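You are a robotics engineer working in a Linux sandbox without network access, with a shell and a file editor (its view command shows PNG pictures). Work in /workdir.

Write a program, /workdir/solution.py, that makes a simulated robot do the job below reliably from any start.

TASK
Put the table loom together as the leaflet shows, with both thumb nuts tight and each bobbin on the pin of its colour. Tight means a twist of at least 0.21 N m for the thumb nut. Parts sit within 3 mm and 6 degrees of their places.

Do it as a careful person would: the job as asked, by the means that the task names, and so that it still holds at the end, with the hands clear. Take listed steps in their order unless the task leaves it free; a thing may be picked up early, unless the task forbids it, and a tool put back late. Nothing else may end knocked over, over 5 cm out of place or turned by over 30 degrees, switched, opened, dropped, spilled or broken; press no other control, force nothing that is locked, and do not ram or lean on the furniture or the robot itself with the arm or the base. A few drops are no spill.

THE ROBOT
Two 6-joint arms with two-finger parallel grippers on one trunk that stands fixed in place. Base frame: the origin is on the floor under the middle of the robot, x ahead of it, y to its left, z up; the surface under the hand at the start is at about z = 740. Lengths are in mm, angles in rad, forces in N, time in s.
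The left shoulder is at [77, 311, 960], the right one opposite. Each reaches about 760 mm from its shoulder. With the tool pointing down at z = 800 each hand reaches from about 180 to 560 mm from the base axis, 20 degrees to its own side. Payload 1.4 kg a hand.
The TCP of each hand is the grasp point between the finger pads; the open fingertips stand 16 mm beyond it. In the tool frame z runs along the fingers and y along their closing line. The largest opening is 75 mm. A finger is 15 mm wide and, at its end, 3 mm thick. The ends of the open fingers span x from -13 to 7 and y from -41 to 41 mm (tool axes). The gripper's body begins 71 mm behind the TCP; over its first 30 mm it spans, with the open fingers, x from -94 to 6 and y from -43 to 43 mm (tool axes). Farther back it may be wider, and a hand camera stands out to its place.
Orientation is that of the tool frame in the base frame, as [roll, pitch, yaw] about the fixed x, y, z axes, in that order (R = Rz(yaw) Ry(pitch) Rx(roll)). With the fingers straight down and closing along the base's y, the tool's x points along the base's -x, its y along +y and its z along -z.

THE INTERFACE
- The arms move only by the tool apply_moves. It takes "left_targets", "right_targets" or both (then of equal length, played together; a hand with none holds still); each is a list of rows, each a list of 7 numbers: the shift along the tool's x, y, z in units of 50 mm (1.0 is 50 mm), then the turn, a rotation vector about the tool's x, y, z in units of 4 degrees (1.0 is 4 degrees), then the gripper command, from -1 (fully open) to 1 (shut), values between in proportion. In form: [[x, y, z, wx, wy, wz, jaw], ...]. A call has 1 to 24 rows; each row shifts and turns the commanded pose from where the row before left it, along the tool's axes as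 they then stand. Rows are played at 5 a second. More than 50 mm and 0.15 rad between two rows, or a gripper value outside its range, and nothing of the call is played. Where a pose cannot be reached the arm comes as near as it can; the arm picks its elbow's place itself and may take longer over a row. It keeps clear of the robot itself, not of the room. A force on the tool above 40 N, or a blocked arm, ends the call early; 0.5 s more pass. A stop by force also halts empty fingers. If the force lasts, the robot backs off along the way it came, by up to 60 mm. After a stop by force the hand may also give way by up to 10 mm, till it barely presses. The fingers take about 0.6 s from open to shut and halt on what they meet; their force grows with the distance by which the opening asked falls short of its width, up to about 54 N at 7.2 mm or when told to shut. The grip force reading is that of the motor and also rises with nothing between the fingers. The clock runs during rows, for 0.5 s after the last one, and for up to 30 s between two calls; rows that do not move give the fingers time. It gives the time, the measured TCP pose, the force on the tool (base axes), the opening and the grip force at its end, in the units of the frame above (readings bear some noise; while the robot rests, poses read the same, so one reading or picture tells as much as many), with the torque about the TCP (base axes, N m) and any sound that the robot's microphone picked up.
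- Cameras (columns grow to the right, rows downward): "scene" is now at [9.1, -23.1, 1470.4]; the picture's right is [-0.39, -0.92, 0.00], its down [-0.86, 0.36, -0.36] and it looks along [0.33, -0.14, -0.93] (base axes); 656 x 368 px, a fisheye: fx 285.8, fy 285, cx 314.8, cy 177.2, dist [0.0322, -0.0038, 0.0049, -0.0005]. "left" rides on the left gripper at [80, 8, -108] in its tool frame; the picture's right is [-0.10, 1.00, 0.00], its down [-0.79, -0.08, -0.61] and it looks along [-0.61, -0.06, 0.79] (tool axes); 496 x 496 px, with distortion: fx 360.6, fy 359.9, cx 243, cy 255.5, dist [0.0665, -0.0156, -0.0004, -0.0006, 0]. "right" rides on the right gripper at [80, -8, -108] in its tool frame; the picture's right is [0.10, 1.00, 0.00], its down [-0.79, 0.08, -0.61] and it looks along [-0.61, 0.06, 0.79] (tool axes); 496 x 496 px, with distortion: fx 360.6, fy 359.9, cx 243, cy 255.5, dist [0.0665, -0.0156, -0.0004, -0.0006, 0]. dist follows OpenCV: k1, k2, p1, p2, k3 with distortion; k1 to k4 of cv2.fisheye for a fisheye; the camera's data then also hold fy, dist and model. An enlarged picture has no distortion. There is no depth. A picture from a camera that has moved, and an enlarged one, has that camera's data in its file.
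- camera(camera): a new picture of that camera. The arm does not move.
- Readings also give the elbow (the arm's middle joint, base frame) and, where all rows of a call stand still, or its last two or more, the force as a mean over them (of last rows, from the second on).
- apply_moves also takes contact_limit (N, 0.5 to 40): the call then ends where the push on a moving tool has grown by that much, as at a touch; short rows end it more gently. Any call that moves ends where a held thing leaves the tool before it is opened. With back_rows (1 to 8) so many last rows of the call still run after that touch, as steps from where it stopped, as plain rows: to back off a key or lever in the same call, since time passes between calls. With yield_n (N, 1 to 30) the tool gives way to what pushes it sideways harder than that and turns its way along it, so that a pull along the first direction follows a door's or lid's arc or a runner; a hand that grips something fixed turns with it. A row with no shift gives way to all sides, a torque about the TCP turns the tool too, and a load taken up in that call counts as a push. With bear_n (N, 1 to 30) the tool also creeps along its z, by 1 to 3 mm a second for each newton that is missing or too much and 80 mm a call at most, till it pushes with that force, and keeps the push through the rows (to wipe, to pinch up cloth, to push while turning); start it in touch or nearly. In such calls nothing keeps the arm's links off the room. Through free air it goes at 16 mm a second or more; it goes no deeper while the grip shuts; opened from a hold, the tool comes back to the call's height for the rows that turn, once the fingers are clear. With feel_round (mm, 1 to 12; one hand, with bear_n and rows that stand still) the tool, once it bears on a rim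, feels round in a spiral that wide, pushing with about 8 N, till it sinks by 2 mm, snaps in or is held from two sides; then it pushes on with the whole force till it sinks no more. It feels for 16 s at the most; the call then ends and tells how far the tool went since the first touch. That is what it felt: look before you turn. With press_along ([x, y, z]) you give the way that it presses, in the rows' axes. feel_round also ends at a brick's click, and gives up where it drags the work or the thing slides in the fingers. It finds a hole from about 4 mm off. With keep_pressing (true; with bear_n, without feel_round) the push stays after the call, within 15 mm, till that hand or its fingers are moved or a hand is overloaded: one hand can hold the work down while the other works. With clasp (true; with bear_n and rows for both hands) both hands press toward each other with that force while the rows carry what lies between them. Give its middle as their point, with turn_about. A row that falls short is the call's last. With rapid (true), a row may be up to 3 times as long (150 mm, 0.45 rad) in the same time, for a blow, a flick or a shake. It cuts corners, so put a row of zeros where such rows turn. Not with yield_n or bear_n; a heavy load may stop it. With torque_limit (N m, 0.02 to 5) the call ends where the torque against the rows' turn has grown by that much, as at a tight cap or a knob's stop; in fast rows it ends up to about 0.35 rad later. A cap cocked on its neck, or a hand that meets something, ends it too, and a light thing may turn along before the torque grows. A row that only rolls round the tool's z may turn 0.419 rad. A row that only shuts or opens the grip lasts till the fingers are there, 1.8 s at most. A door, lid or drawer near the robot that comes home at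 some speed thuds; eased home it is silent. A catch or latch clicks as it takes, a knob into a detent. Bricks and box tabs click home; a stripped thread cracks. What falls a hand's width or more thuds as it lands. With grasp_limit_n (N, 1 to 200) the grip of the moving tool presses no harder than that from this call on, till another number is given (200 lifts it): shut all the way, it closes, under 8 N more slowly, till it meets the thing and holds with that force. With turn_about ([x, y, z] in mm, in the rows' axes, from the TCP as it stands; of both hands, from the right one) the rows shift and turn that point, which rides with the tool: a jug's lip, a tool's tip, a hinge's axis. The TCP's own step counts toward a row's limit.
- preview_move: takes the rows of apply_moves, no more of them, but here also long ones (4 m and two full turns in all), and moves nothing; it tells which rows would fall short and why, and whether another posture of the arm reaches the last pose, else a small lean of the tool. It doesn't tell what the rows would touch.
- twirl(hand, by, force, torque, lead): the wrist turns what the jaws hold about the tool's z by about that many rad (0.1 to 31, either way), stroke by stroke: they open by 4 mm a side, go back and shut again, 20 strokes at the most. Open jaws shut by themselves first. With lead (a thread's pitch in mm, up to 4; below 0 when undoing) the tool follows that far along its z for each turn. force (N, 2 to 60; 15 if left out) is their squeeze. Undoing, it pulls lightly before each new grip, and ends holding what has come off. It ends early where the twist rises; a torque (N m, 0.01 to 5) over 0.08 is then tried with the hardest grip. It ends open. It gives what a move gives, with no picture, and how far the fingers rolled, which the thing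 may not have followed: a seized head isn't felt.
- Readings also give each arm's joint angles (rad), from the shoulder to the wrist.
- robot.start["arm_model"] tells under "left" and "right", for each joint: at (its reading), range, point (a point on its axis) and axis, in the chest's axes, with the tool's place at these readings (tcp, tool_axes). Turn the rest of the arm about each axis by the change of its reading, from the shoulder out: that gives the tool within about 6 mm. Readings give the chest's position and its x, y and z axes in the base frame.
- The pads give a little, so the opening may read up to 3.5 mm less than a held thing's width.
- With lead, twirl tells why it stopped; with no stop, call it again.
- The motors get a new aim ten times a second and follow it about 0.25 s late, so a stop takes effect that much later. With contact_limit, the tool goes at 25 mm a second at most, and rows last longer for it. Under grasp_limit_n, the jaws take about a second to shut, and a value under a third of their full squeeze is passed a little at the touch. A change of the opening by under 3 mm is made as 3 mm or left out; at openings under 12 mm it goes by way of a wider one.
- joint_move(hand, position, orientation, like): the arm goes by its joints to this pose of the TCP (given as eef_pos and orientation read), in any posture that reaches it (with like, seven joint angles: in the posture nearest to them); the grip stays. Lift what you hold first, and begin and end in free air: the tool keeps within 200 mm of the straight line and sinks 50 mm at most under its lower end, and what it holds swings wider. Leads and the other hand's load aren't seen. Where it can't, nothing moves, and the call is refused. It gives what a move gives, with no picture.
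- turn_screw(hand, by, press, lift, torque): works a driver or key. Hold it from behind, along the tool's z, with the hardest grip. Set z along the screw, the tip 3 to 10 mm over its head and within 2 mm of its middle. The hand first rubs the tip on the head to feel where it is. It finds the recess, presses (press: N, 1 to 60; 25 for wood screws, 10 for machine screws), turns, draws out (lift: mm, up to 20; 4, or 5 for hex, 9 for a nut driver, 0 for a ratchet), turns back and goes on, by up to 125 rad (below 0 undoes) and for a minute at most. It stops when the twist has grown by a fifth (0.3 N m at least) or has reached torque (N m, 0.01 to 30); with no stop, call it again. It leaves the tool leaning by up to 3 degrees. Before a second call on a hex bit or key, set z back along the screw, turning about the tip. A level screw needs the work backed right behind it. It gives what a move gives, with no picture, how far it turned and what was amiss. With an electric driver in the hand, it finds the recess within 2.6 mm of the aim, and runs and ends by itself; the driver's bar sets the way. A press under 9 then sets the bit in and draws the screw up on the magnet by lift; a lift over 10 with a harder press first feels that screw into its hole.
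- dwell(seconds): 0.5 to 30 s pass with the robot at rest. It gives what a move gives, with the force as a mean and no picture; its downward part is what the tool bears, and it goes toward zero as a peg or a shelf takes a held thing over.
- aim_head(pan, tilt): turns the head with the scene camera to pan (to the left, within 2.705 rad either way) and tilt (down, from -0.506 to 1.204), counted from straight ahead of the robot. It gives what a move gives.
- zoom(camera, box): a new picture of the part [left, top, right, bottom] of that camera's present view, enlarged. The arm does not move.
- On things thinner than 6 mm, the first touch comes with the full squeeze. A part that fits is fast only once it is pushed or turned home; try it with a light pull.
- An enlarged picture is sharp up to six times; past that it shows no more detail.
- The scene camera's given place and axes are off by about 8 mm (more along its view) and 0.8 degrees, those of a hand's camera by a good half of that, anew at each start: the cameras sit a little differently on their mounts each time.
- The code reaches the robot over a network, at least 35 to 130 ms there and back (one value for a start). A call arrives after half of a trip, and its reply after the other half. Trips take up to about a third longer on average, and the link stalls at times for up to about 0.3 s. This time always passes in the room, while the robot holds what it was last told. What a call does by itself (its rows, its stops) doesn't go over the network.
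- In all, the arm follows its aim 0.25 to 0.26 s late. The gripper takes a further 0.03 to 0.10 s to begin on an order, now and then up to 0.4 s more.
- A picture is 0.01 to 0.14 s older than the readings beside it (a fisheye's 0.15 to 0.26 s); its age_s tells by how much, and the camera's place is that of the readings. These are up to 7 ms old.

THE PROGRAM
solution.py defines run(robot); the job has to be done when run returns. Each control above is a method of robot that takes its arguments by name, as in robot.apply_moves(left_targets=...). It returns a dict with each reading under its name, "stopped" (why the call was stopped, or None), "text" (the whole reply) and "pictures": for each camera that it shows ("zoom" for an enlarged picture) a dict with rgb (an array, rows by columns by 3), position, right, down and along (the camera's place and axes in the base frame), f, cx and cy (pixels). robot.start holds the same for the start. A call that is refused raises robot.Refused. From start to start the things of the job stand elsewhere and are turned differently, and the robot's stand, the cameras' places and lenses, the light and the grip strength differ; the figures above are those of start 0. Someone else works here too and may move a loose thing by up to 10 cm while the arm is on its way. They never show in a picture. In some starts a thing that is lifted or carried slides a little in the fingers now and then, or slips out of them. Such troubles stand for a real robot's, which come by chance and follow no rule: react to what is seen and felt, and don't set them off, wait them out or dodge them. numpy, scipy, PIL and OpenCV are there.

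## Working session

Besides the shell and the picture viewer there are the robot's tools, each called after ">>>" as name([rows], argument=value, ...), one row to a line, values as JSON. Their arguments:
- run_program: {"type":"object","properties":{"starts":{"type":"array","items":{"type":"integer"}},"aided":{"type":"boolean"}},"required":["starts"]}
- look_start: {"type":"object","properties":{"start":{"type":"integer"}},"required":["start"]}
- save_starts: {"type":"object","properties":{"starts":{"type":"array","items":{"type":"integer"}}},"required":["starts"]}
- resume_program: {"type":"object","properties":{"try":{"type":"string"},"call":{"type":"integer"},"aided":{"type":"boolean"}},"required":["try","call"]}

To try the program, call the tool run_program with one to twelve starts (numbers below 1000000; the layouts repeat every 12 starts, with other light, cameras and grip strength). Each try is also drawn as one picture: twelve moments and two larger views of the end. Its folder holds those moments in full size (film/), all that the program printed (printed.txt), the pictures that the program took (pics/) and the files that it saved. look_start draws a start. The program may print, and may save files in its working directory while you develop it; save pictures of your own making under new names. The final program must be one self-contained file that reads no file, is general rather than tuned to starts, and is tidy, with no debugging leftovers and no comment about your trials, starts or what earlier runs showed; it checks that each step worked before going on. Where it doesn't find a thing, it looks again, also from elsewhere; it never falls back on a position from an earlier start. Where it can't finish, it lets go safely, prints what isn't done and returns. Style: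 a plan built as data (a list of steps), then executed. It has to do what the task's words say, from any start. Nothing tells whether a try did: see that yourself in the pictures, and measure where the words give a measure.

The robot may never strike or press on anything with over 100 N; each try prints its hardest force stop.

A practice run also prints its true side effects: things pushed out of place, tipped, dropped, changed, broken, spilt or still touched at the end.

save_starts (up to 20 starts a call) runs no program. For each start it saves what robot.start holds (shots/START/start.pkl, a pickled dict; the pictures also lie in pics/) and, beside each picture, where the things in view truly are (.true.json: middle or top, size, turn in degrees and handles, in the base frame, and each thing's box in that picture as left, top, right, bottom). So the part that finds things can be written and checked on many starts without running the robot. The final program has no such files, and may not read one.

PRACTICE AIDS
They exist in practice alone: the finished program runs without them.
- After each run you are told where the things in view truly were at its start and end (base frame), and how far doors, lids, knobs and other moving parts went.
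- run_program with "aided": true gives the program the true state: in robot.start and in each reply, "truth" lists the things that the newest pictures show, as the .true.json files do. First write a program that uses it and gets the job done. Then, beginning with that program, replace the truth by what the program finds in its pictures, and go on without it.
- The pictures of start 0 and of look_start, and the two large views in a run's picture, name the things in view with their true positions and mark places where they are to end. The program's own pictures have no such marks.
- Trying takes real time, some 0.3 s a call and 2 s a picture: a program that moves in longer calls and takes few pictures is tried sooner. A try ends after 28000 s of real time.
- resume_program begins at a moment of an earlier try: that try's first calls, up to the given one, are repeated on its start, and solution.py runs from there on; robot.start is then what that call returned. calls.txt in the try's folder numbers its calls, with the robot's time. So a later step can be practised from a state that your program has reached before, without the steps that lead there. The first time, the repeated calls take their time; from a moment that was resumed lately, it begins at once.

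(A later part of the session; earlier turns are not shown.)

```bash
cd /workdir && cat src/50_arm.py src/60_bench.py
```

```text
# ---------------------------------------------------------------------------
# One arm: moving its true pose, by rows of apply_moves
# ---------------------------------------------------------------------------

OPEN, FULL_GRIP = 75.0, 200


def camera_pose(picture):
    axes = np.array([picture['right'], picture['down'], picture['along']]).T
    return pose(picture['position'], Rotation.from_matrix(axes).as_matrix())


def between(a, b, step, turn):
    """Poses on the straight way from a to b, without a."""
    way = gap(a, b)
    count = max(1, int(np.ceil(max(np.linalg.norm(way[:3]) / step, np.linalg.norm(way[3:]) / turn))))
    return [nudge(a, way * i / count) for i in range(1, count + 1)]


class Arm:
    STIFFNESS = np.array([80, 80, 80, 10, 10, 10]) * 1000.0             # N mm for each rad that a joint gives
    FRICTION = np.array([0.002, 0.007, 0.005, 0.005, 0.003, 0.003])     # how far each joint trails its command
    RUN_IN = np.array([0.009, 0.012, 0.012, 0.015, 0.012, 0.012])       # the way that it needs to trail steadily

    def __init__(self, robot, name):
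        self.robot, self.name = robot, name
        self.side = 1 if name == 'left' else -1
        start = robot.start
        self.link = Linkage(start['arm_model'][name], pose(start['chest position'], np.array(start['chest axes']).T))
        self.calibration = Calibration(self.link)
        self.hand = Node(name, np.eye(4), palm_shape(), margin=2)
        self.fingers = [Node('finger', np.eye(4), finger_shape(side), self.hand, margin=1.3) for side in (-1, 1)]
        self.limbs = [Node('limb', np.eye(4), limb_shape(length), margin=5) for length in self.link.lengths]
        self.q = self.held = self.stopped = None
        self.parked, self.squeeze = False, FULL_GRIP
        self.read(start)
        self.command, self.aim, self.opening = self.reading, self.q, self.width
        self.bias, self.trail = np.zeros(6), np.zeros(6)
        self.lens = start['pictures'][name]
        self.camera = Node('camera', inv(self.reading) @ camera_pose(self.lens), parent=self.hand)

    @property
    def body(self):
        return [self.hand, *self.fingers, *self.limbs]

    def read(self, reply):
        self.reading = pose(reply[self.name + '_eef_pos'],
                            Rotation.from_euler('xyz', reply[self.name + '_orientation']).as_matrix())
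        q = np.array(reply[self.name + '_joint angles'])[JOINTS]
        if self.q is not None:
            self.calibration.moved(q - self.q)
        self.q, self.width, self.stopped = q, reply[self.name + '_width'], reply.get('stopped')
        self.force, self.torque = np.array(reply[self.name + '_force']), np.array(reply[self.name + '_torque'])
        self.hand.local = self.calibration.predict(q)[0]
        for finger, side in zip(self.fingers, (-1, 1)):
            finger.local = pose((0, side * self.width / 2, 0))
        joints = self.link.forward(q)[1]
        for limb, a, b in zip(self.limbs, joints[1:], joints[2:]):
            along, across = unit(b - a), unit(np.cross(b - a, b - joints[0] + EZ))
            limb.local = pose(a, np.array([along, across, np.cross(along, across)]).T)

    @property
    def aimed(self):
        """The true pose that the arm was last sent to."""
        return self.calibration.predict(self.aim)[0]

    def give(self, q, push):
        """How far the joints give under the held part's weight and a push (force, and torque about the TCP)."""
        tool, points, axes = self.link.forward(q)
        torques = np.cross(axes, tool[:3, 3] - points) @ push[:3] + axes @ push[3:]
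        if self.held:
            centre = apply(tool @ self.held.local, self.held.shape.middle)
            torques += np.cross(axes, centre - points)[:, 2] * self.held.kind.weight
        return torques / self.STIFFNESS

    def play(self, path, opening=None, pushes=0.0, steady=False, squeeze=FULL_GRIP):
        """Go through joint angles, with one opening and push for all or one for each. False if the arm was stopped.

        The commands lead each joint by its friction; with steady, that lead stays as it is.
        """
        openings = np.broadcast_to(self.opening if opening is None else opening, len(path))
        targets, last = [], self.command
        for q, width, push in zip(path, openings, np.broadcast_to(pushes, (len(path), 6))):
            for sense in () if steady else (self.trail, self.calibration.sense):
                sense[:] = np.clip(sense + (q - self.aim) / 0.002, -1, 1)
            target = nudge(self.link.forward(q + self.trail * self.FRICTION + self.give(q, push))[0], self.bias)
            target = target if distance(last, target) > 0.2 else last
            targets += [(m, width) for m in between(last, target, 49, 0.148)]
            last, self.aim = target, q
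        self.opening, self.parked = openings[-1], False
        options = {} if squeeze == self.squeeze == FULL_GRIP else {'grasp_limit_n': squeeze}
        self.squeeze = squeeze
        for first in range(0, len(targets), 24):
            rows, passed = [], []
            for target, width in targets[first:first + 24]:
                step = inv(self.command) @ target
                rows.append([*(step[:3, 3] / 50), *(rotvec(step[:3, :3]) / (4 * DEG)), 1 - 2 * width / OPEN])
                passed += between(self.command, target, 1, 0.004)
                self.command = target
            self.read(self.robot.apply_moves(**{self.name + '_targets': np.round(rows, 7).tolist()}, **options))
            if self.stopped:
                nearest = min(passed, key=lambda m: distance(m, self.reading))
                self.command, self.aim = self.reading if 'measured' in self.stopped else nearest, self.q
                log(f'  STOPPED {self.name}: {self.stopped} F {self.force}')  #DEV
                return False
        return True

    def take_up_lag(self):
        """From here on, lead the commands by what the tool now falls short. False if that is too much for free air."""
        lag = gap(self.link.forward(self.q)[0], self.link.forward(self.aim)[0])
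        log('    lag', dg(lag), 'bias', dg(self.bias), 'trail', self.trail)  #DEV
        free = np.linalg.norm(self.bias[:3] + lag[:3]) < 14
        self.bias, self.aim = self.bias + free * lag, self.q
        return free

    def relax(self, openings):
        """Stay where the arm is without pushing, while the fingers go through some openings."""
        self.trail[:] = 0
        return self.play([self.q] * len(openings), openings, steady=True)

    def line(self, *goals, step=25.0, turn=0.1):
        """Joint angles along straight ways through true poses."""
        ends = (self.aimed, *goals)
        return [self.calibration.aim(m) for a, b in zip(ends, ends[1:]) for m in between(a, b, step, turn)]

    def descent(self, goal, up, top, bottom=0.0):
        """Joint angles straight down to a pose, each joint coming from one side so that it trails steadily."""
        aim = self.calibration.aim
        side = np.sign(aim(shifted(goal, 10 * up)) - aim(goal) - 0.002 * self.trail + 1e-9)
        shares = np.linspace(1, 0, 4 + int((top - bottom) // 14)) ** 1.4
        path = np.array([aim(shifted(goal, up * (bottom + (top - bottom) * share))) for share in shares])
        extra = side * np.maximum(self.RUN_IN - side * (path[0] - path[2]), 0)
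        path[:2] += np.outer((1, 0.4), extra)
        return [path[0], *path, path[-1]]

    def balls(self, tools, widths, slack=0.0):
        """For many tool poses: reach to spare, room to the joints' ends, and balls that cover hand and arm."""
        _, spare, room, arm = self.calibration.inverse(tools)
        reach = np.broadcast_to(widths, len(tools))[:, None] / 2 + slack * (FINGER_POINTS[:, 1] > 0)
        fingers = [tools_apply(tools, (FINGER_POINTS + reach[..., None] * EY) * (1, side, 1)) for side in (-1, 1)]
        palm = palm_balls(self.side)
        centres = np.concatenate([*fingers, tools_apply(tools, palm[:, :3]), arm[..., :3]], 1)
        radii = np.r_[np.zeros(len(FINGER_POINTS) * 2), palm[:, 3] + 3, arm[0, :, 3] + 3]
        return spare, room, np.concatenate([centres, np.broadcast_to(radii[:, None], (*centres.shape[:2], 1))], 2)

    def clearances(self, tools, width, things):
        """For many tool poses: how far the hand, the arm and what they hold are from things."""
        balls = self.balls(tools, width)[2]
        if self.held:
            carried = tools_apply(tools @ self.held.local, self.held.kind.points)
            balls = np.concatenate([balls, np.pad(carried, ((0, 0), (0, 0), (0, 1)))], 1)
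        return clearance(balls, things)

    def free_height(self, goal, up, width, things, least):
        """How far over a pose the hand and what it holds are well clear of everything."""
        heights = np.arange(least, 160.0, 4)
        free = self.clearances(np.array([shifted(goal, h * up) for h in heights]), width, things) > 11
        return heights[free.argmax()]

    def prices(self, tools, widths, slack, things, rise):
        """How awkward each tool pose is to work at and to rise from; infinite where it cannot be done."""
        higher, leaving = tools.copy(), tools.copy()
        higher[:, 2, 3] += rise
        leaving[:, :3, 3] += 16 * way_out(tools)
        spare, room = np.min([self.calibration.inverse(t)[1:3] for t in (tools, higher)], 0)
        clear = np.where((spare > 7) & (room > 0.07) & (np.abs(tools[:, 2, 1]) < 0.8) & (tools[:, 2, 2] < 0.2), 8.0, 0)
        for poses in (tools, leaving):
            able = np.flatnonzero(clear > 0.4)
            for some in np.array_split(able, 1 + len(able) // 300) if len(able) else ():
                balls = self.balls(poses[some], widths[some], slack)[2]
                clear[some] = np.minimum(clear[some], clearance(balls, things, 8.0))
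        price = sum(most * np.exp(-np.maximum(margin, 0) / scale)
                    for most, margin, scale in ((4, spare, 14), (3, room, 0.12), (3, clear, 1.5)))
        return np.where(clear > 0.4, price + 0.6 * (1 + tools[:, 2, 2]), np.inf)

    def lifted(self, tool, level):
        """A pose raised to a level, and drawn toward the shoulder where that is out of reach."""
        tool = raised(tool, max(0, level - tool[2, 3]))
        back = unit((self.link.points[0] - tool[:3, 3]) * (1, 1, 0))
        for _ in range(40):
            if self.calibration.inverse(tool[None])[1][0] > 9:
                break
            tool = shifted(tool, 4 * back)
        return tool

    def route(self, goal, things, width):
        """Joint angles that go up, over and down to a true pose, as low as is safe; None if there is no way."""
        start, best = self.aimed, (8.0, None)
        room = min(0.03, self.calibration.inverse(start[None])[2][0] - 0.03)
        for level in np.arange(min(start[2, 3], goal[2, 3]), 1100, 12):
            ups = [self.lifted(m, level) for m in (start, goal)]
            a, b = self.calibration.inverse(np.array(ups))[0]
            count = 1 + int(max(np.linalg.norm(gap(*ups)[:3]) / 15, np.abs(a - b).max() / 0.05))
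            tools = np.array([self.link.forward(q)[0] for q in np.linspace(a, b, count + 1)])
            down = np.array(between(ups[1], goal, 12, 0.1))
            clear = min(self.clearances(tools, width, things).min(), self.clearances(down, width, things).min() + 8)
            if self.calibration.inverse(tools)[2].min() > room and clear > best[0] + 1:
                best = (clear, ups)
                if clear > 24:
                    break
        if best[1] is None:
            return None
        up, over = best[1]
        a, b = self.calibration.aim(up), self.calibration.aim(over)
        count = 1 + int(max(np.linalg.norm(gap(up, over)[:3]) / 38, np.abs(a - b).max() / 0.11,
                            np.linalg.norm(gap(up, over)[3:]) / 0.13))
        down = [self.calibration.aim(m) for m in between(over, goal, 22, 0.1)]
        return self.line(up, step=35) + [a] + list(np.linspace(a, b, count + 1)[1:]) + [b] + down


# ---------------------------------------------------------------------------
# The bench: where everything is, kept up by pictures
# ---------------------------------------------------------------------------

RESTING = spread((0.6, 0.6, 0.2), (0.15, 0.15, 0.5))
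HELD = spread((1.0, 0.3, 1.0), (0.7, 1.5, 0.7))


class Setback(Exception):
    """Something did not go as meant; the step is begun again from what is then seen."""


def fisheye_pixel(picture, point):
    c = apply(inv(camera_pose(picture)), point)
    angle = np.arctan2(np.hypot(*c[:2]), c[2])
    bent = angle * (1 + np.dot(picture['dist'][:4], angle ** np.array([2, 4, 6, 8])))
    return (picture['cx'], picture['cy']) + bent * unit(c[:2]) * (picture['f'], picture['fy'])


class Bench:
    def __init__(self, robot):
        self.robot = robot
        self.arms = [Arm(robot, name) for name in ('left', 'right')]
        self.things, self.fences, self.lost, self.missed = [], [], [], set()
        self.board = self.fisheye = self.head = None
        self.pins = {}

    def other(self, arm):
        return self.arms[arm is self.arms[0]]

    def blockers(self):
        return self.things + [node for arm in self.arms for node in arm.body]

    def obstacles(self, *but):
        return [thing for thing in self.things if thing not in but] + self.fences

    def lose(self, thing):
        """A thing is no longer where it was thought to be."""
        self.things.remove(thing)
        self.lost.append(thing)

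    def raise_head(self):
        self.robot.aim_head(pan=0.0, tilt=0.95)
        self.fisheye = self.robot.camera(camera='scene')['pictures']['scene']

    def zoom(self, camera, lens, middle, half):
        size = np.array(lens['rgb'].shape[1::-1])
        u, v = np.clip(middle, half, size - half).round().astype(int).tolist()
        return self.robot.zoom(camera=camera, box=[u - half, v - half, u + half, v + half])['pictures']['zoom']

    def panorama(self):
        """One sharp picture of the table before the robot, put together from enlarged ones of the head's camera."""
        f, half = 5.2 * self.fisheye['f'], 58
        eye = inv(camera_pose(self.fisheye))
        corners = apply(eye, list(itertools.product(*WORKPLACE, (TABLE_Z, TABLE_Z + 60))))
        corners = f * corners[:, :2] / corners[:, 2:]
        centre, size = -corners.min(0), np.ptp(corners, axis=0).astype(int)
        total, weights = np.zeros((size[1], size[0], 3), np.float32), np.zeros((size[1], size[0], 1), np.float32)
        for x, y in itertools.product((625, 345), (-480, -165, 165, 480)):
            data = self.zoom('scene', self.fisheye, fisheye_pixel(self.fisheye, (x, y * (x + 900) / 1525, TABLE_Z)), half)
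            scale, rgb = f / data['f'], np.float32(data['rgb'])
            warp = np.c_[scale * np.eye(2), centre - scale * np.array([data['cx'], data['cy']])]
            ramps = [np.minimum(np.arange(n), np.arange(n)[::-1]) ** 4.0 for n in rgb.shape[:2]]
            weight = cv2.warpAffine(np.float32(np.outer(*ramps)), warp, tuple(size))[..., None]
            total += weight * cv2.warpAffine(rgb, warp, tuple(size), flags=cv2.INTER_CUBIC)
            weights += weight
        if self.head is None:
            self.head = Node('head', camera_pose(data), cov=spread(8, 0.8))
        rgb = np.uint8((total / np.maximum(weights, 1e-6)).clip(0, 255))
        cv2.imwrite(f"pano_{_T['calls']}.jpg", rgb[..., ::-1], [1, 96]); pickle.dump(dict(f=f, cx=centre[0], cy=centre[1], cam=self.head.local, truth=self.robot.last.get('truth')), open(f"pano_{_T['calls']}.pkl", 'wb'))  #DEV
        return Picture(dict(rgb=rgb, f=f, cx=centre[0], cy=centre[1]), self.head)

    def shoot(self, arm, point=None, span=150.0):
        """A picture by a hand's camera: all that it sees, or enlarged round a point."""
        size = np.array(arm.lens['rgb'].shape[1::-1])
        middle, half = size / 2, int(size.min()) // 2
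        if point is not None:
            c = apply(inv(arm.camera.world), point)
            middle = (arm.lens['cx'], arm.lens['cy']) + arm.lens['f'] * c[:2] / max(c[2], 1)
            half = min(half, int(arm.lens['f'] * span / np.linalg.norm(c)))
        return Picture(self.zoom(arm.name, arm.lens, middle, half), arm.camera)

    def find_mount(self, arm):
        """Measure where a hand's camera sits, from its own fingers."""
        arm.camera.cov = spread(3.5, 0.5)
        fit = Fit([self.shoot(arm)], arm.fingers, [arm.camera], arm.fingers).run()
        show(fit, f'mount {arm.name} {fit.support(*arm.fingers)[0]:.2f}')  #DEV
        return fit.support(*arm.fingers)[0] > 0.6

    def look(self, arm, focus=None, doubt=None, watched=False):
        """Fit the hand, and a part that it holds or is near, to new pictures. False if they do not fit."""
        arms, pictures = [arm], [self.shoot(arm)]
        if watched and self.other(arm).parked:
            arms.append(self.other(arm))
            pictures.append(self.shoot(arms[1], focus.middle - 25 * EZ))
        for each in arms:
            each.hand.cov = each.calibration.doubt(each.q)
        lead = [arm.hand]
        rest = [thing for thing in self.things if thing is not focus and any(p.shows(thing) for p in pictures)]
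        for thing in rest:
            thing.local = thing.anchor
        if focus:
            lead.append(focus)
            usual, focus.cov = focus.cov, focus.cov if doubt is None else doubt
        fit = Fit(pictures, lead[1:] + rest, lead + [a.hand for a in arms[1:]] + rest, self.blockers())
        fit.run(lead=len(lead))
        show(fit, f'look {arm.name} hand {dg(fit.strain()[:6])} rest {np.round(fit.support(*rest), 2)}' + (f' {focus.name} {dg(fit.strain()[6:12])} {np.round(fit.support(focus), 2)}' if focus else '') + ''.join(f' !{t.name} {fit.support(t)[0]:.2f}/{fit.support(t)[1]:.0f}' for t in rest if fit.support(t)[0] < 0.4 and fit.support(t)[1] > 10))  #DEV
        self.missed = {thing for thing in rest if fit.support(thing)[0] < 0.25 and fit.support(thing)[1] > 20}
        good = fit.support(focus)[0] > 0.55 if focus else fit.support(*rest)[0] > 0.45
        for each in arms if good else ():
            each.calibration.learn(each.q, each.hand.local, fit.cov_of(each.hand))
        if not good:
            fit.place(fit.prior)
        if focus:
            focus.cov, focus.anchor = usual, focus.local
        return good
```

```bash
cd /workdir && cat src/70_builder.py
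```

```text
# ---------------------------------------------------------------------------
# Picking and placing
# ---------------------------------------------------------------------------

class Seat:
    """Where a part is to sit: on what (None: the table), how deep it goes in, and the half sizes of a tight mouth."""

    def __init__(self, base, local, depth=0.0, mouth=None):
        self.base, self.local, self.depth, self.mouth = base, local, depth, mouth

    @property
    def world(self):
        return self.local if self.base is None else self.base.world @ self.local

    def alike(self, turn):
        return Seat(self.base, self.local @ turn, self.depth, self.mouth)

    def holds(self, part):
        offs = (gap(self.world @ turn, part.world) for turn in part.kind.alike)
        return any(np.linalg.norm(off[:3]) < 2.8 and np.linalg.norm(off[3:]) < 7 * DEG for off in offs)


class Leg:
    """One carrying of a part: the arm, the grip's number, the part's alike turn for it, and the seat."""

    def __init__(self, price, arm, grip, turn, seat):
        self.price, self.arm, self.grip, self.turn, self.seat = price, arm, grip, turn, seat


class Builder:
    PICK_SLACK, PLACE_SLACK = 6.0, 2.5
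    REGRIP_PRICE = 1.5
    SPOTS = ((380, 0), (330, 100), (330, -100), (290, 0), (300, 200), (300, -200))    # free table, to put things down
    POSTS = ((335, 455, 1060), (235, 480, 1090))                                      # where the cameras stand aside
    # Into a tight mouth: shift along, across and up; share of the tilt along and across; yaw; force along, across, down.
    DIP = [(-2, -2, 5, 1, 1, 0, 0, 0, 0), (-2, -2, 1.5, 1, 1, 0, 0, 0, 0), (-2, -2, -1.5, 1, 1, 0, 0, 0, 0.3),
           (-2, -2, -2, 1, 1, 0, 0, 0, 1.2), (0.5, -2, -2, 1, 1, 0, 1.2, 0, 1.2), (2.5, -2, -2, 1, 1, 0, 2.5, 0, 1.2),
           (2.5, -2, -2, 0.6, 1, 0, 2.5, 0, 1.2), (2, -2, -2, 0, 1, 0, 2.5, 0, 1.2), (2, 0.5, -2, 0, 1, 0, 2, 1.2, 1.2),
           (2, 2.5, -2, 0, 1, 0.7, 2, 2.5, 1.2), (2, 2.5, -3, 0, 0.8, -0.7, 2, 2.5, 1.5),
           (1.5, 2, -4, 0, 0.45, 0.5, 1.5, 2, 2), (1, 1, -6, 0, 0.1, -0.5, 1, 1.2, 2), (0, 0, -10, 0, 0, 0, 0, 0, 2.5),
           (0, 0, -14, 0, 0, 0, 0, 0, 3), (0, 0, -14, 0, 0, 0, 0, 0, 3)]

    def __init__(self, bench):
        self.bench = bench
        self.excused, self.stand = set(), 0

    # -- choosing --

    def table(self, arm, part, where, slack, rise):
        """The prices of an arm's grips on a part at a pose, by alike turn and grip."""
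        kind = part.kind
        aside = Node('hand', self.post(self.bench.other(arm)), arm.hand.shape)
        tools = where @ kind.alike[:, None] @ kind.grips[None]
        return arm.prices(tools.reshape(-1, 4, 4), np.tile(kind.widths, len(kind.alike)), slack,
                          self.bench.obstacles(part) + [aside], rise).reshape(len(kind.alike), -1)

    def rate(self, arm, part, where, slack, rise):
        """For each grip of a part at a pose: the price of its easiest alike turn, and that turn."""
        prices = self.table(arm, part, where, slack, rise)
        return prices.min(0), part.kind.alike[prices.argmin(0)]

    def rates(self, part, where, slack, rise):
        return [self.rate(arm, part, where, slack, rise) for arm in self.bench.arms]

    def best_leg(self, part, picks, puts, seat):
        legs = []
        for arm, (pick, turns), (put, ends) in zip(self.bench.arms, picks, puts):
            prices = pick + put + part.kind.prices
            i = prices.argmin()
            legs.append(Leg(prices[i], arm, i, turns[i], seat.alike(ends[i])))
        return min(legs, key=lambda leg: leg.price)

    def free_spot(self, part):
        """A place on the table with room for a part."""
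        corners = [apply(thing.world, np.linspace(thing.shape.corners, thing.shape.middle, 5).reshape(-1, 3))
                   for thing in self.bench.things if thing is not part and thing.name in STOCK]
        room = [min((np.linalg.norm(each[:, :2] - spot, axis=1).min() for each in corners), default=np.inf)
                for spot in self.SPOTS]
        return np.r_[self.SPOTS[np.minimum(room, part.shape.radius + 25).argmax()], TABLE_Z]

    def stages(self, part, rolls):
        """Seats on the table at which a part can be gripped anew."""
        spot = self.free_spot(part)
        return [Seat(None, flat(*spot, yaw * DEG) @ resting(part.shape, roll))
                for roll in rolls for yaw in range(0, max(1, LIES[part.name][roll]), 30)]

    def next_leg(self, part, seat):
        """The first leg of the easiest way to a seat: straight there, or by places to grip anew."""
        picks = self.rates(part, part.world, self.PICK_SLACK, 35)
        puts = self.rates(part, seat.world, self.PLACE_SLACK, seat.depth + 22)
        best = self.best_leg(part, picks, puts, seat)
        log(f'  direct {best.price:.1f}')  #DEV
        regrip = self.REGRIP_PRICE * (4 if part.name == 'roller' else 1)
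        for rolls, enough in (([0], 2 * regrip + 2), (LIES[part.name], 30)):
            stages = self.stages(part, rolls) if best.price > enough else []
            rates = [self.rates(part, stage.world, self.PICK_SLACK, 35) for stage in stages]
            onward = [self.best_leg(part, rate, puts, seat).price for rate in rates]
            for stage, rate, price in zip(stages, rates, onward):
                further = min(self.best_leg(part, rate, to, seat).price + regrip + then for to, then in zip(rates, onward))
                leg = self.best_leg(part, picks, rate, stage)
                leg.price += regrip + min(price, further)
                best = min(best, leg, key=lambda each: each.price)
        if not np.isfinite(best.price):
            raise Setback(f'no grip brings the {part.name} to its place')
        log(f'  leg {best.price:.1f} {best.arm.name} pick', desc(best.arm, part.world @ best.turn @ part.kind.grips[best.grip]), 'put', desc(best.arm, best.seat.world @ part.kind.grips[best.grip]), 'grip', part.kind.grips[best.grip][:3, 3])  #DEV
        return best

    # -- moving --

    def go(self, arm, path, opening=None, **options):
        if not arm.play(path, opening, **options):
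            raise Setback(arm.stopped)

    def around(self, arm):
        return self.bench.obstacles(arm.held) + self.bench.other(arm).body

    def way(self, arm, goal, width):
        path = arm.route(goal, self.around(arm), max(arm.width, width))
        if path is None:
            raise Setback('there is no free way')
        return path

    def descend(self, arm, goal, up, top, bottom=0.0):
        self.go(arm, arm.descent(goal, up, top, bottom))
        if not arm.take_up_lag():
            raise Setback('something is in the way')

    def arrive(self, arm, goal, up, least, opening=None):
        """Go over a pose, as low as is well clear of everything; returns that height."""
        width = opening or arm.width
        height = arm.free_height(goal, up, width, self.around(arm), least)
        self.go(arm, self.way(arm, shifted(goal, up * (height + 18)), width), opening)
        self.descend(arm, goal, up, height + 18, height)
        return height

    def post(self, arm):
        """Where a hand stands aside, with its camera on the loom."""
        target = (self.bench.board.at if self.bench.board else np.array([560, 0, TABLE_Z])) + (15, 0, 60)
        x, y, z = self.POSTS[self.stand % len(self.POSTS)]
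        eye = np.array([x, 0.3 * target[1] + arm.side * y, z])
        sight = rot(EZ * arm.side * 14 * DEG) @ unit(target - eye)
        across = unit(np.cross(EZ, sight))
        axes = np.array([np.cross(across, sight), across, sight]).T @ rot(EY * 25 * DEG)
        return pose(eye - axes @ arm.camera.local[:3, 3], axes)

    def park(self, arm):
        """Send a hand to its post; False if it stands there already."""
        if arm.parked and distance(arm.hand.local, self.post(arm)) < 60:
            return False
        self.go(arm, self.way(arm, self.post(arm), OPEN), OPEN)
        arm.parked = True
        return True

    def set_watch(self, arm):
        """Have the other hand watch an arm's work."""
        if self.park(self.bench.other(arm)):
            self.bench.look(self.bench.other(arm))

    def withdraw(self, arm, part=None):
        """Open the fingers a little, if they are shut, and rise from what is between them."""
        here, opening = arm.hand.local, arm.opening
        if opening == 0:
            opening = min(OPEN, arm.width + 2 * self.slack(arm, here, arm.width, part, 8))
        arm.relax([arm.opening] * 2 + [opening] * 3)
        height = arm.free_height(here, way_out(here), opening, self.around(arm), 24)
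        self.go(arm, arm.line(shifted(here, way_out(here) * (height + 6)), step=10))

    def set_down(self, arm):
        """Put the held part on free table, in the way of lying that is nearest to how it is held."""
        part = arm.held
        seats = [stage.alike(turn) for stage in self.stages(part, LIES[part.name]) for turn in part.kind.alike]
        as_held = shifted(arm.hand.local, self.free_spot(part) - part.middle)
        tools = np.array([seat.world @ inv(part.local) for seat in seats] + [as_held])
        turning = np.arccos(np.clip(tools[:, 2, :3] @ as_held[2, :3], -1, 1))
        prices = arm.prices(tools, np.full(len(tools), arm.width), 3.0, self.around(arm), 30) + 12 * turning
        tool = tools[prices.argmin()] if np.isfinite(prices.min()) else as_held

        def touching():
            balls = arm.balls(tool[None], arm.width)[2][0]
            lowest = min(apply(tool @ part.local, part.shape.corners)[:, 2].min(), (balls[:, 2] - balls[:, 3]).min())
            return raised(tool, TABLE_Z - lowest)

        height = self.arrive(arm, touching(), EZ, 14)
        self.bench.look(arm, part, spread(4, 4))
        arm.play(arm.descent(touching(), EZ, height))
        arm.held = None
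        part.attach(None)

    def stand_back(self):
        """Empty both hands safely and send them to their posts."""
        for arm in self.bench.arms:
            part = arm.held
            if part and arm.width < 6:
                arm.held = None
                part.attach(None)
                self.bench.lose(part)
            elif part:
                self.set_down(arm)
            if arm.opening == 0 or arm.clearances(arm.hand.local[None], arm.width, self.bench.obstacles())[0] < 11:
                self.withdraw(arm, part)
        for arm in self.bench.arms:
            self.park(arm)

    def slack(self, arm, tool, width, part, most):
        """How far the fingers can open on each side of a part."""
        things = self.bench.obstacles(part)
        for slack in np.arange(most, 2.9, -1.0):
            if clearance(arm.balls(tool[None], width, slack)[2][:, :2 * len(FINGER_POINTS)], things).min() > 1.2:
                return slack
        return self.PLACE_SLACK

    def sight(self, arm, part, doubt=None, watched=False):
        """Measure a part's pose, allowing for more if it is not as thought."""
        wider = (spread(4, 4), spread(9, 9)) if part is arm.held or watched else (spread((6, 6, 1), (1, 1, 5)),)
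        if not any(self.bench.look(arm, part, each, watched) for each in (doubt, *wider)):
            raise Setback(f'the {part.name} is not seen')

    def check_neighbours(self):
        """Stop for a new survey if the last look missed a loose part."""
        missed = {thing for thing in self.bench.missed - self.excused if not thing.step}
        self.excused |= missed
        if missed:
            raise Setback(f'the {missed.pop().name} nearby is not seen')

    # -- picking --

    def straddle(self, arm, part, held, width):
        """Bring the open fingers round a part; returns how far they are then off the grip."""
        opening = width + 2 * max(self.PICK_SLACK, self.slack(arm, part.world @ held, width, part, 9))
        up = way_out(part.world @ held)
        height = self.arrive(arm, part.world @ held, up, 20, opening)
        self.sight(arm, part, part.cov if part.step else part.cov + spread((2, 2, 0.2), (0.1, 0.1, 2)))
        self.check_neighbours()
        for _ in range(3):
            self.descend(arm, part.world @ held, up, height)
            self.sight(arm, part)
            off = inv(held) @ inv(part.world) @ arm.hand.local
            log('  at grip, off', dg(gap(part.world @ held, arm.hand.local)))  #DEV
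            if np.abs(off[:3, 3]).max() < 2.2:
                break
            height = 16
        return off

    def pick(self, arm, part, grip):
        held, width = part.kind.grips[grip], part.kind.widths[grip]
        off = self.straddle(arm, part, held, width)
        self.go(arm, [arm.aim] * 3, 0.0)
        log('  width', arm.width, 'of', width)  #DEV
        if abs(arm.width - width + 1) > 3.5:
            raise Setback('the grip missed')
        part.put(inv(held @ pose(off[:3, 3] * (1, 0, 1), rot(rotvec(off[:3, :3]) * EY))), arm.hand)
        arm.held, part.cov = part, HELD
        self.go(arm, arm.line(raised(arm.aimed, 24), step=8))
        self.sight(arm, part)

    # -- placing --

    def dipping(self, arm, seat):
        """Poses, forces and their points by which a part enters a tight mouth.

        It comes down tilted, so that one corner dips in, and is drawn against the mouth's end and then its side.
        """
        half, axes = np.array(seat.mouth, float), self.bench.board.world[:3, :3]
        way = np.sign((arm.link.points[0] - seat.world[:3, 3]) @ axes)[:2]
        order, steps = np.argsort(-half), []
        for row in self.DIP:
            shift, share, drag = (np.array(pair)[order] * way for pair in (row[0:2], row[3:5], row[6:8]))
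            tilt, low = share * np.clip(0.9 / half, 3 * DEG, 9 * DEG), axes @ np.r_[share * half, 0]
            leaning = turned(seat.world, seat.world[:3, 3] + low, axes @ (-tilt[1], tilt[0], row[5] * DEG))
            part = shifted(leaning, axes @ np.r_[shift, seat.depth + row[2]])
            steps.append((part, axes @ np.r_[drag, -row[8]], part[:3, 3] + low))
        return steps

    def lowering(self, seat):
        """Poses, forces and their points by which a part goes into a seat that leads it."""
        heights = np.r_[np.linspace(seat.depth + 5, 0, 2 + int(seat.depth // 4)), 0, 0]
        return [(raised(seat.world, h), -EZ * (h == 0), seat.world[:3, 3]) for h in heights]

    def rocking(self, seat, height):
        """Poses, forces and their points by which a part that is partly in is worked home."""
        steps = []
        for i, a in enumerate(np.arange(12) * np.pi / 3):
            out = np.array([np.cos(a), np.sin(a), 0]) * (i < 10)
            part = raised(nudge(seat.world, np.r_[out, np.cross(out, EZ) * DEG]), height * max(0, 1 - i / 8))
            steps.append((part, 1.2 * out - 3 * EZ, part[:3, 3]))
        return steps

    def press(self, arm, seat, steps):
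        """Lead the held part through some steps in touch; returns how high it then is over its seat."""
        tools = [part @ inv(arm.held.local) for part, _, _ in steps]
        pushes = [np.r_[force, np.cross(point - tool[:3, 3], force)] for tool, (_, force, point) in zip(tools, steps)]
        self.go(arm, [arm.calibration.aim(tool) for tool in tools], pushes=pushes, steady=True)
        log('  pressed, off', dg(gap(seat.world, arm.held.world)), 'F', arm.force)  #DEV
        self.sight(arm, arm.held, HELD + spread(1, 1), watched=True)
        log('  seen, off', dg(gap(seat.world, arm.held.world)), truth_of(self.bench, arm.held))  #DEV
        return gap(seat.world, arm.held.world)[2]

    def place(self, arm, seat):
        part = arm.held

        def steps():
            return self.dipping(arm, seat) if seat.mouth else self.lowering(seat)

        def hover():
            return steps()[0][0] @ inv(part.local)

        height = self.arrive(arm, hover(), EZ, 14)
        self.sight(arm, part, spread(2, 3), watched=True)
        for attempt in range(8):
            self.descend(arm, hover(), EZ, height)
            self.sight(arm, part, watched=True)
            off = gap(steps()[0][0], part.world)
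            log('  over seat, off', dg(off), truth_of(self.bench, part))  #DEV
            height = 18
            if np.abs(off[:2]).max() > 1.2 + 0.2 * attempt or np.abs(off[3:]).max() > DEG:
                continue
            left = self.press(arm, seat, steps()[1:])
            if left > 2 and (left < seat.depth - 3 or not seat.mouth):
                left = self.press(arm, seat, self.rocking(seat, left))
            if left < 2.5:
                return self.release(arm, seat)
            self.go(arm, arm.line(raised(hover(), height), step=8))
        raise Setback(f'the {part.name} does not go in')

    def release(self, arm, seat):
        """Let a part go where it sits, and rise from it."""
        part = arm.held
        part.put(seat.local, seat.base)
        arm.held, part.cov = None, RESTING
        self.withdraw(arm, part)
        self.sight(arm, part, spread(2, 2), watched=True)
        log('  released, off', dg(gap(seat.world, part.world)), truth_of(self.bench, part))  #DEV

    def carry(self, part, seat):
        """Bring a part to a seat."""
        for _ in range(4):
            leg = self.next_leg(part, seat)
            self.set_watch(leg.arm)
            part.put(part.local @ leg.turn, part.parent)
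            self.pick(leg.arm, part, leg.grip)
            self.place(leg.arm, leg.seat)
            if leg.seat.base:
                return
```

```bash
cd /workdir && cat src/65_survey.py src/75_nuts.py src/90_plan.py
```

```text
# ---------------------------------------------------------------------------
# Surveying the table, with both hands standing aside
# ---------------------------------------------------------------------------

class Surveyor:
    FOUND, ASTRAY, STEADY = spread((4, 4, 1), (0.3, 0.3, 3)), spread(7, 9), spread(1, 0.1)
    BOARD = spread((0.3, 0.3, 0.01), (0.01, 0.01, 0.1))

    def __init__(self, bench):
        self.bench = bench

    def count(self, name):
        return sum(thing.name == name for thing in self.bench.things)

    def missing(self):
        return [name for name, count in STOCK.items() if self.count(name) < count]

    def overlaps(self, part):
        points = apply(part.world, part.shape.corners * 0.6 + part.shape.middle * 0.4)
        points = np.linspace(points, part.middle, 4).reshape(-1, 3)
        return clearance(np.pad(points, ((0, 0), (0, 1))), self.bench.obstacles(part)) < -1.5

    def guesses(self, view, name, rolls):
        """Things of a name that a picture seems to show, with their support, the best first."""
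        found = []
        for roll in rolls:
            for place in scan(view, name, roll, self.bench.things, 8):
                thing = Thing(name, place, self.FOUND)
                fit = Fit([view.cut(thing, 40)], [thing], [thing], self.bench.blockers()).run(count=2)
                share, count = fit.support(thing)
                found.append((share * count / (count + 3), thing))
        return sorted(found, key=lambda pair: -pair[0])

    def find_board(self, view):
        bench = self.bench
        tried, head = [], bench.head.local
        for place in scan(view, 'board', 0, [], 3):
            board = Thing('board', place, spread((30, 30, 0.1), (0.02, 0.02, 3)))
            fit = Fit([view.cut(board, 40)], [board], [board, bench.head], bench.blockers()).run(lead=2)
            tried.append((fit.support(board)[0], board.local, bench.head.local))
            bench.head.local = head
        support, place, head = max(tried, key=lambda each: each[0])
        log(f'  board {support:.2f} at', place[:3, 3])  #DEV
        if support < (0.4 if bench.board else 0.7):
            raise Setback('the board is not seen')
        bench.head.local = head
        bench.board = bench.board or Thing('board', place, self.BOARD)
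        bench.board.put(place, None)
        bench.things.append(bench.board)

    def find_trays(self, view):
        trays = [Thing('tray', place, RESTING) for place in find_trays(view)]
        self.bench.things = [thing for thing in self.bench.things if thing.name != 'tray'] + trays

    def settle(self, view):
        """Fit the head's camera and all things to a picture; returns those that it does not show at their places."""
        bench = self.bench
        fit = Fit([view], bench.things, [bench.head] + bench.things, bench.blockers())
        fit.refine()
        show(fit, 'survey ' + ' '.join(f'{t.name[:3]} {fit.support(t)[0]:.2f}' for t in bench.things if t.name != 'tray') + f' head {dg(fit.strain()[:6])}')  #DEV
        bench.head.cov = self.STEADY
        return [thing for thing in bench.things
                if fit.support(thing)[1] > 8 and fit.support(thing)[0] < (0.45 if thing.step else 0.58)]

    def take_stock(self, view):
        """Find everything for the first time, standing as it was laid out."""
        bench = self.bench
        self.find_board(view)
        self.find_trays(view)
        bench.fences = [Thing('leaflet', bench.board.local)]
        for y in PIN_YS:
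            disc = Thing('disc', flat(PIN_X, y, BOARD_TOP), parent=bench.board)
            bench.pins[f'{colour_of(view, disc, bench.blockers())} pin'] = disc
        for name, count in STOCK.items():
            for support, part in self.guesses(view, name, [0]):
                if support > 0.66 and self.count(name) < count and not self.overlaps(part):
                    bench.things.append(part)
                    part.colour = colour_of(view, part, bench.blockers())
        self.settle(view)
        for thing in bench.things:
            thing.anchor, thing.cov = thing.local, self.BOARD if thing is bench.board else RESTING

    def check_stock(self, view):
        """Give up the things that are no longer where they were."""
        bench = self.bench
        for thing in bench.things:
            thing.local = thing.anchor
        gone = self.settle(view)
        if bench.board in gone:
            bench.things.remove(bench.board)
            try:
                self.find_board(view)
            except Setback:
                bench.things.append(bench.board)
                raise
            gone = self.settle(view)
        self.find_trays(view)
        for part in gone:
            if part.name in STOCK:
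                log('  gone:', part.name, part.colour, part.at)  #DEV
                bench.lose(part)

    def examine(self, view, part):
        """Measure a part's whole pose with all three cameras; returns its support."""
        bench = self.bench
        pictures = [view.cut(part, 50)] + [bench.shoot(arm, part.middle, part.shape.radius + 45) for arm in bench.arms]
        part.cov = self.ASTRAY
        fit = Fit(pictures, [part], [part], bench.blockers()).run(count=5)
        share, count = fit.support(part)
        show(fit, f'examine {part.name} {share:.2f}/{count:.0f} at {part.middle} lean {lean_of(part.world) / DEG:.0f} moved {dg(fit.strain())} overlap {self.overlaps(part)} {truth_of(bench, part)}')  #DEV
        colours = (colour_of(picture, part, bench.blockers() + [part]) for picture in pictures)
        part.colour = next(filter(None, colours), part.colour)
        return 0.0 if self.overlaps(part) else share * count / (count + 6)

    def admit(self, part):
        """Take a part that is found again into the stock. If it has not moved, it keeps its role."""
        bench = self.bench
        part.cov = spread(1, 1)
        lost = [old for old in bench.lost if old.name == part.name]
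        old = min(lost, key=lambda each: np.linalg.norm(each.middle - part.middle), default=None)
        if old:
            bench.lost.remove(old)
        if old and old.step and np.linalg.norm(old.middle - part.middle) < 5:
            part = old
        part.attach(part.parent)
        bench.things.append(part)

    def seek(self, views, name):
        """Find one more part of a name: near where one was, or else lying anywhere. False if there is none."""
        for old in self.bench.lost:
            part = Thing(name, old.world)
            if old.name == name and self.examine(views[0], part) > 0.55:
                self.admit(part)
                return True
        for view in views:
            guesses = [pair for pair in self.guesses(view, name, LIES[name]) if not self.overlaps(pair[1])]
            log('  guesses', [(round(s, 2), p.middle.round().tolist(), round(lean_of(p.world) / DEG)) for s, p in guesses[:4]])  #DEV
            tried = [(self.examine(views[0], part), part) for support, part in guesses[:4]
                     if support > max(0.35, guesses[0][0] - 0.2)]
            support, part = max(tried, key=lambda pair: pair[0], default=(0, None))
            if support > 0.5:
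                self.admit(part)
                return True
        return False

    def survey(self):
        """Bring all poses up to date; returns the names of the parts that are not found."""
        bench = self.bench
        views = [bench.panorama()]
        (self.check_stock if bench.board else self.take_stock)(views[0])
        for arm in bench.arms:
            if not bench.look(arm):
                arm.calibration.forget()
                if not bench.look(arm):
                    raise Setback(f"the {arm.name} hand's camera does not find the table")
        if self.missing():
            views += [bench.shoot(arm) for arm in bench.arms]
        for name in self.missing():
            while name in self.missing() and self.seek(views, name):
                pass
        return self.missing()


# ---------------------------------------------------------------------------
# Tightening a thumb nut, stroke by stroke
# ---------------------------------------------------------------------------

class Tightener:
    SEATED = SIDE_TOP + RAIL_HEIGHT
    ON_STUD = spread((0.15, 0.15, 0.5), (0.2, 0.2, 0.01))
    LIGHT_GRIP = 10                     # it slips before it can do harm
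    FREE, TIGHT = 0.14, 0.38            # twists as read, with room for the joints' friction
    BEAR = np.array([0, 0, -2.5, 0, 0, 0])

    def __init__(self, builder, nut):
        self.builder, self.bench, self.nut = builder, builder.bench, nut
        self.arm, self.grip, self.first, self.last = self.widest_stroke()
        self.width = nut.kind.widths[0]

    def at(self, bearing, height=None):
        """The nut's pose on its stud, turned to a bearing."""
        return self.nut.parent.world @ flat(0, 0, self.nut.local[2, 3] if height is None else height, bearing)

    def widest_stroke(self):
        """The arm, its grip and the first and last bearing that get the most out of a stroke."""
        kind, options = self.nut.kind, []
        count = len(kind.alike)
        for arm in self.bench.arms:
            prices = np.max([self.builder.table(arm, self.nut, self.at(0, height), 3.0, 24)
                             for height in (self.SEATED, self.nut.local[2, 3])], 0)
            gains = 1 - (prices + kind.prices) / 12
            for grip in np.flatnonzero(np.isfinite(prices).any(0)):
                for first in np.flatnonzero(np.isfinite(prices[:, grip])):
                    steps = first - np.arange(count // 4)
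                    total = np.cumsum(gains[steps, grip])
                    options.append((total.max(), arm, grip, steps[:total.argmax() + 1] * 2 * np.pi / count))
        best = max(options, key=lambda option: option[0], default=(0,))
        if best[0] < 2:
            raise Setback('no hand can turn the nut')
        log('  stroke', round(best[0], 1), best[1].name, len(best[3]), desc(best[1], self.at(best[3][0]) @ kind.grips[best[2]]), '->', desc(best[1], self.at(best[3][-1]) @ kind.grips[best[2]]), (kind.grips[best[2]] @ np.r_[PAD_MIDDLE, 1])[:3])  #DEV
        return best[1], kind.grips[best[2]], best[3][0], best[3][-1]

    def path(self, first, last, step=0.135):
        bearings = np.linspace(first, last, 1 + int(np.ceil(abs(last - first) / step)))
        return [self.arm.calibration.aim(self.at(bearing) @ self.grip) for bearing in bearings[1:]]

    def twist(self):
        """The torque that the hand bears about the stud, in N m."""
        arm = self.arm
        return arm.torque[2] + np.cross(arm.hand.at - self.nut.at, arm.force)[2] / 1000

    def stroke(self, bearing):
        """Grip lightly, turn from a bearing to the last one, let go and swing back."""
        arm = self.arm
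        turn, back = [arm.aim] + self.path(bearing, self.last), self.path(self.last, self.first)
        openings = [0.0] * len(turn) + [self.width + 2 * self.builder.PICK_SLACK] * (1 + len(back))
        pushes = np.outer([0] + [1] * len(turn) + [0] * len(back), self.BEAR)
        self.builder.go(arm, turn + turn[-1:] + back, openings, pushes=pushes, squeeze=self.LIGHT_GRIP)
        if not arm.take_up_lag():
            raise Setback('something is in the way')

    def firm_up(self):
        """Turn by small steps with the full grip while the twist rises. True once it is high enough."""
        arm, bearing = self.arm, self.first
        self.builder.go(arm, [arm.aim], 0.0)
        if abs(arm.width - self.width + 1) > 3.5:
            raise Setback('the grip missed')
        for count, bearing in enumerate(np.arange(self.first, self.last, -2.5 * DEG)[1:]):
            self.builder.go(arm, [arm.calibration.aim(self.at(bearing) @ self.grip)], pushes=self.BEAR)
            log(f'    twist {self.twist():.2f} w {arm.width}')  #DEV
            if self.twist() > self.TIGHT:
                return True
            if count >= 2 and self.twist() < self.FREE:
                break
        self.stroke(bearing)
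        return False

    def tighten(self):
        arm, nut, builder = self.arm, self.nut, self.builder
        builder.set_watch(arm)
        nut.put(flat(0, 0, nut.local[2, 3], self.first), nut.parent)
        nut.cov = self.ON_STUD
        builder.straddle(arm, nut, self.grip, self.width)
        heights = []
        while len(heights) < 10 or heights[-1] < heights[-10] - 0.5:
            heights.append(nut.local[2, 3])
            log(f'  nut at {heights[-1] - self.SEATED:.2f}', truth_of(self.bench, nut))  #DEV
            if heights[-1] < self.SEATED + 0.5 and self.firm_up():
                nut.tight = True
                return builder.withdraw(arm, nut)
            for _ in range(2 if heights[-1] < self.SEATED + 1 else 4):
                self.stroke(self.first)
            builder.sight(arm, nut)
        raise Setback('the nut does not go down')


# ---------------------------------------------------------------------------
# The plan, in the leaflet's order
# ---------------------------------------------------------------------------

SUNK = BOARD_TOP - TENON
ROLLER_Z = SUNK + SIDE_TOP - NOTCH_DEPTH + AXLE
ACROSS = 90 * DEG
ON_TOP = dict(at=flat(0, 0, SIDE_TOP), depth=STUD_TOP - SIDE_TOP)
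ON_STUD = dict(at=flat(0, 0, STUD_TOP - 4), depth=4)
ON_PIN = dict(at=flat(0, 0, 0), depth=PIN_TOP - BOARD_TOP)

PLAN = [
    dict(fit='right side', part='side', on='board', at=flat(FRAME_X, -SIDE_Y, SUNK), depth=TENON, mouth=(65, 8)),
    dict(fit='left side', part='side', on='board', at=flat(FRAME_X, SIDE_Y, SUNK), depth=TENON, mouth=(65, 8)),
    dict(fit='heddle', part='heddle', on='board', at=flat(FRAME_X, 0, SUNK, ACROSS), depth=TENON, mouth=(5, 60)),
    dict(fit='warp roller', part='roller', colour='white', on='board',
         at=flat(FRAME_X + NOTCH_X, 0, ROLLER_Z, ACROSS), depth=NOTCH_DEPTH),
    dict(fit='kilim roller', part='roller', colour='red', on='board',
         at=flat(FRAME_X - NOTCH_X, 0, ROLLER_Z, ACROSS), depth=NOTCH_DEPTH),
    dict(fit='right rail', part='rail', on='right side', **ON_TOP),
    dict(fit='left rail', part='rail', on='left side', **ON_TOP),
    dict(fit='right nut', part='nut', on='right side', **ON_STUD),
    dict(tighten='right nut'),
    dict(fit='left nut', part='nut', on='left side', **ON_STUD),
    dict(tighten='left nut'),
    dict(fit='yellow bobbin', part='bobbin', colour='yellow', on='yellow pin', **ON_PIN),
    dict(fit='blue bobbin', part='bobbin', colour='blue', on='blue pin', **ON_PIN),
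    dict(fit='red bobbin', part='bobbin', colour='red', on='red pin', **ON_PIN),
    dict(fit='comb', part='comb', on='board', at=flat(PIN_X, COMB_Y, SUNK, ACROSS), depth=TENON, mouth=(6, 22)),
]


def title(step):
    return f"fit the {step['fit']}" if 'fit' in step else f"tighten the {step['tighten']}"


class Job:
    TRIES = 9

    def __init__(self, robot):
        self.bench = Bench(robot)
        self.builder, self.surveyor = Builder(self.bench), Surveyor(self.bench)

    def named(self, name):
        """The board, a pin, or the part that a step has fitted; None if there is none."""
        bench = self.bench
        return {'board': bench.board, **bench.pins, **{thing.step: thing for thing in bench.things}}.get(name)

    def seat(self, step):
        if not self.named(step['on']):
            raise Setback(f"the {step['on']} is not seen")
        return Seat(self.named(step['on']), step['at'], step['depth'], step.get('mouth'))

    def parts_for(self, step):
        return [thing for thing in self.bench.things
                if thing.name == step['part'] and thing.colour == step.get('colour') and not thing.step]

    def is_done(self, step):
        """Whether a step is done; a part that is seen to sit in its seat is taken as fitted from then on."""
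        if 'tighten' in step:
            return bool(self.named(step['tighten'])) and self.named(step['tighten']).tight
        if self.named(step['on']) and not self.named(step['fit']):
            seat = self.seat(step)
            for part in filter(seat.holds, self.parts_for(step)):
                part.attach(seat.base)
                part.step = step['fit']
        return bool(self.named(step['fit']))

    def undone(self):
        return [step for step in PLAN if not self.is_done(step)]

    def execute(self, step):
        if 'tighten' in step:
            return Tightener(self.builder, self.named(step['tighten'])).tighten()
        seat, parts = self.seat(step), self.parts_for(step)
        if not parts:
            raise Setback(f"the {step['fit']} is not found")
        self.builder.carry(min(parts, key=lambda part: np.linalg.norm(part.at - seat.world[:3, 3])), seat)
        if not self.is_done(step):
            raise Setback(f"the {step['fit']} does not sit in its place")
        self.builder.excused.clear()

    def look_round(self):
        """Survey the table with the hands out of the way, and again from elsewhere if a part is not found."""
        for _ in Builder.POSTS:
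            self.builder.stand_back()
            self.builder.stand += 1
            if not self.surveyor.survey():
                break
        self.builder.stand = 0

    def work(self):
        bench, failures = self.bench, 0
        bench.raise_head()
        for arm in bench.arms:
            bench.find_mount(arm)
        while failures < self.TRIES:
            try:
                self.look_round()
                steps = self.undone()
                save_state(self)  #DEV
                if not steps:
                    return
                log('STEP', title(steps[0]))  #DEV
                self.execute(steps[0])
                failures = 0
            except (Setback, bench.robot.Refused) as setback:
                print(f'Setback: {setback}')
                log('SETBACK', setback)  #DEV
                failures += 1

    def finish(self):
        for _ in range(3):
            try:
                self.builder.stand_back()
                break
            except (Setback, self.bench.robot.Refused) as setback:
                print(f'Setback while letting go: {setback}')
        steps = self.undone()
        print('Not done: ' + ', '.join(map(title, steps)) if steps else 'The loom is put together.')


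def run(robot):
    job = Job(robot)
    job.work()
    job.finish()
```

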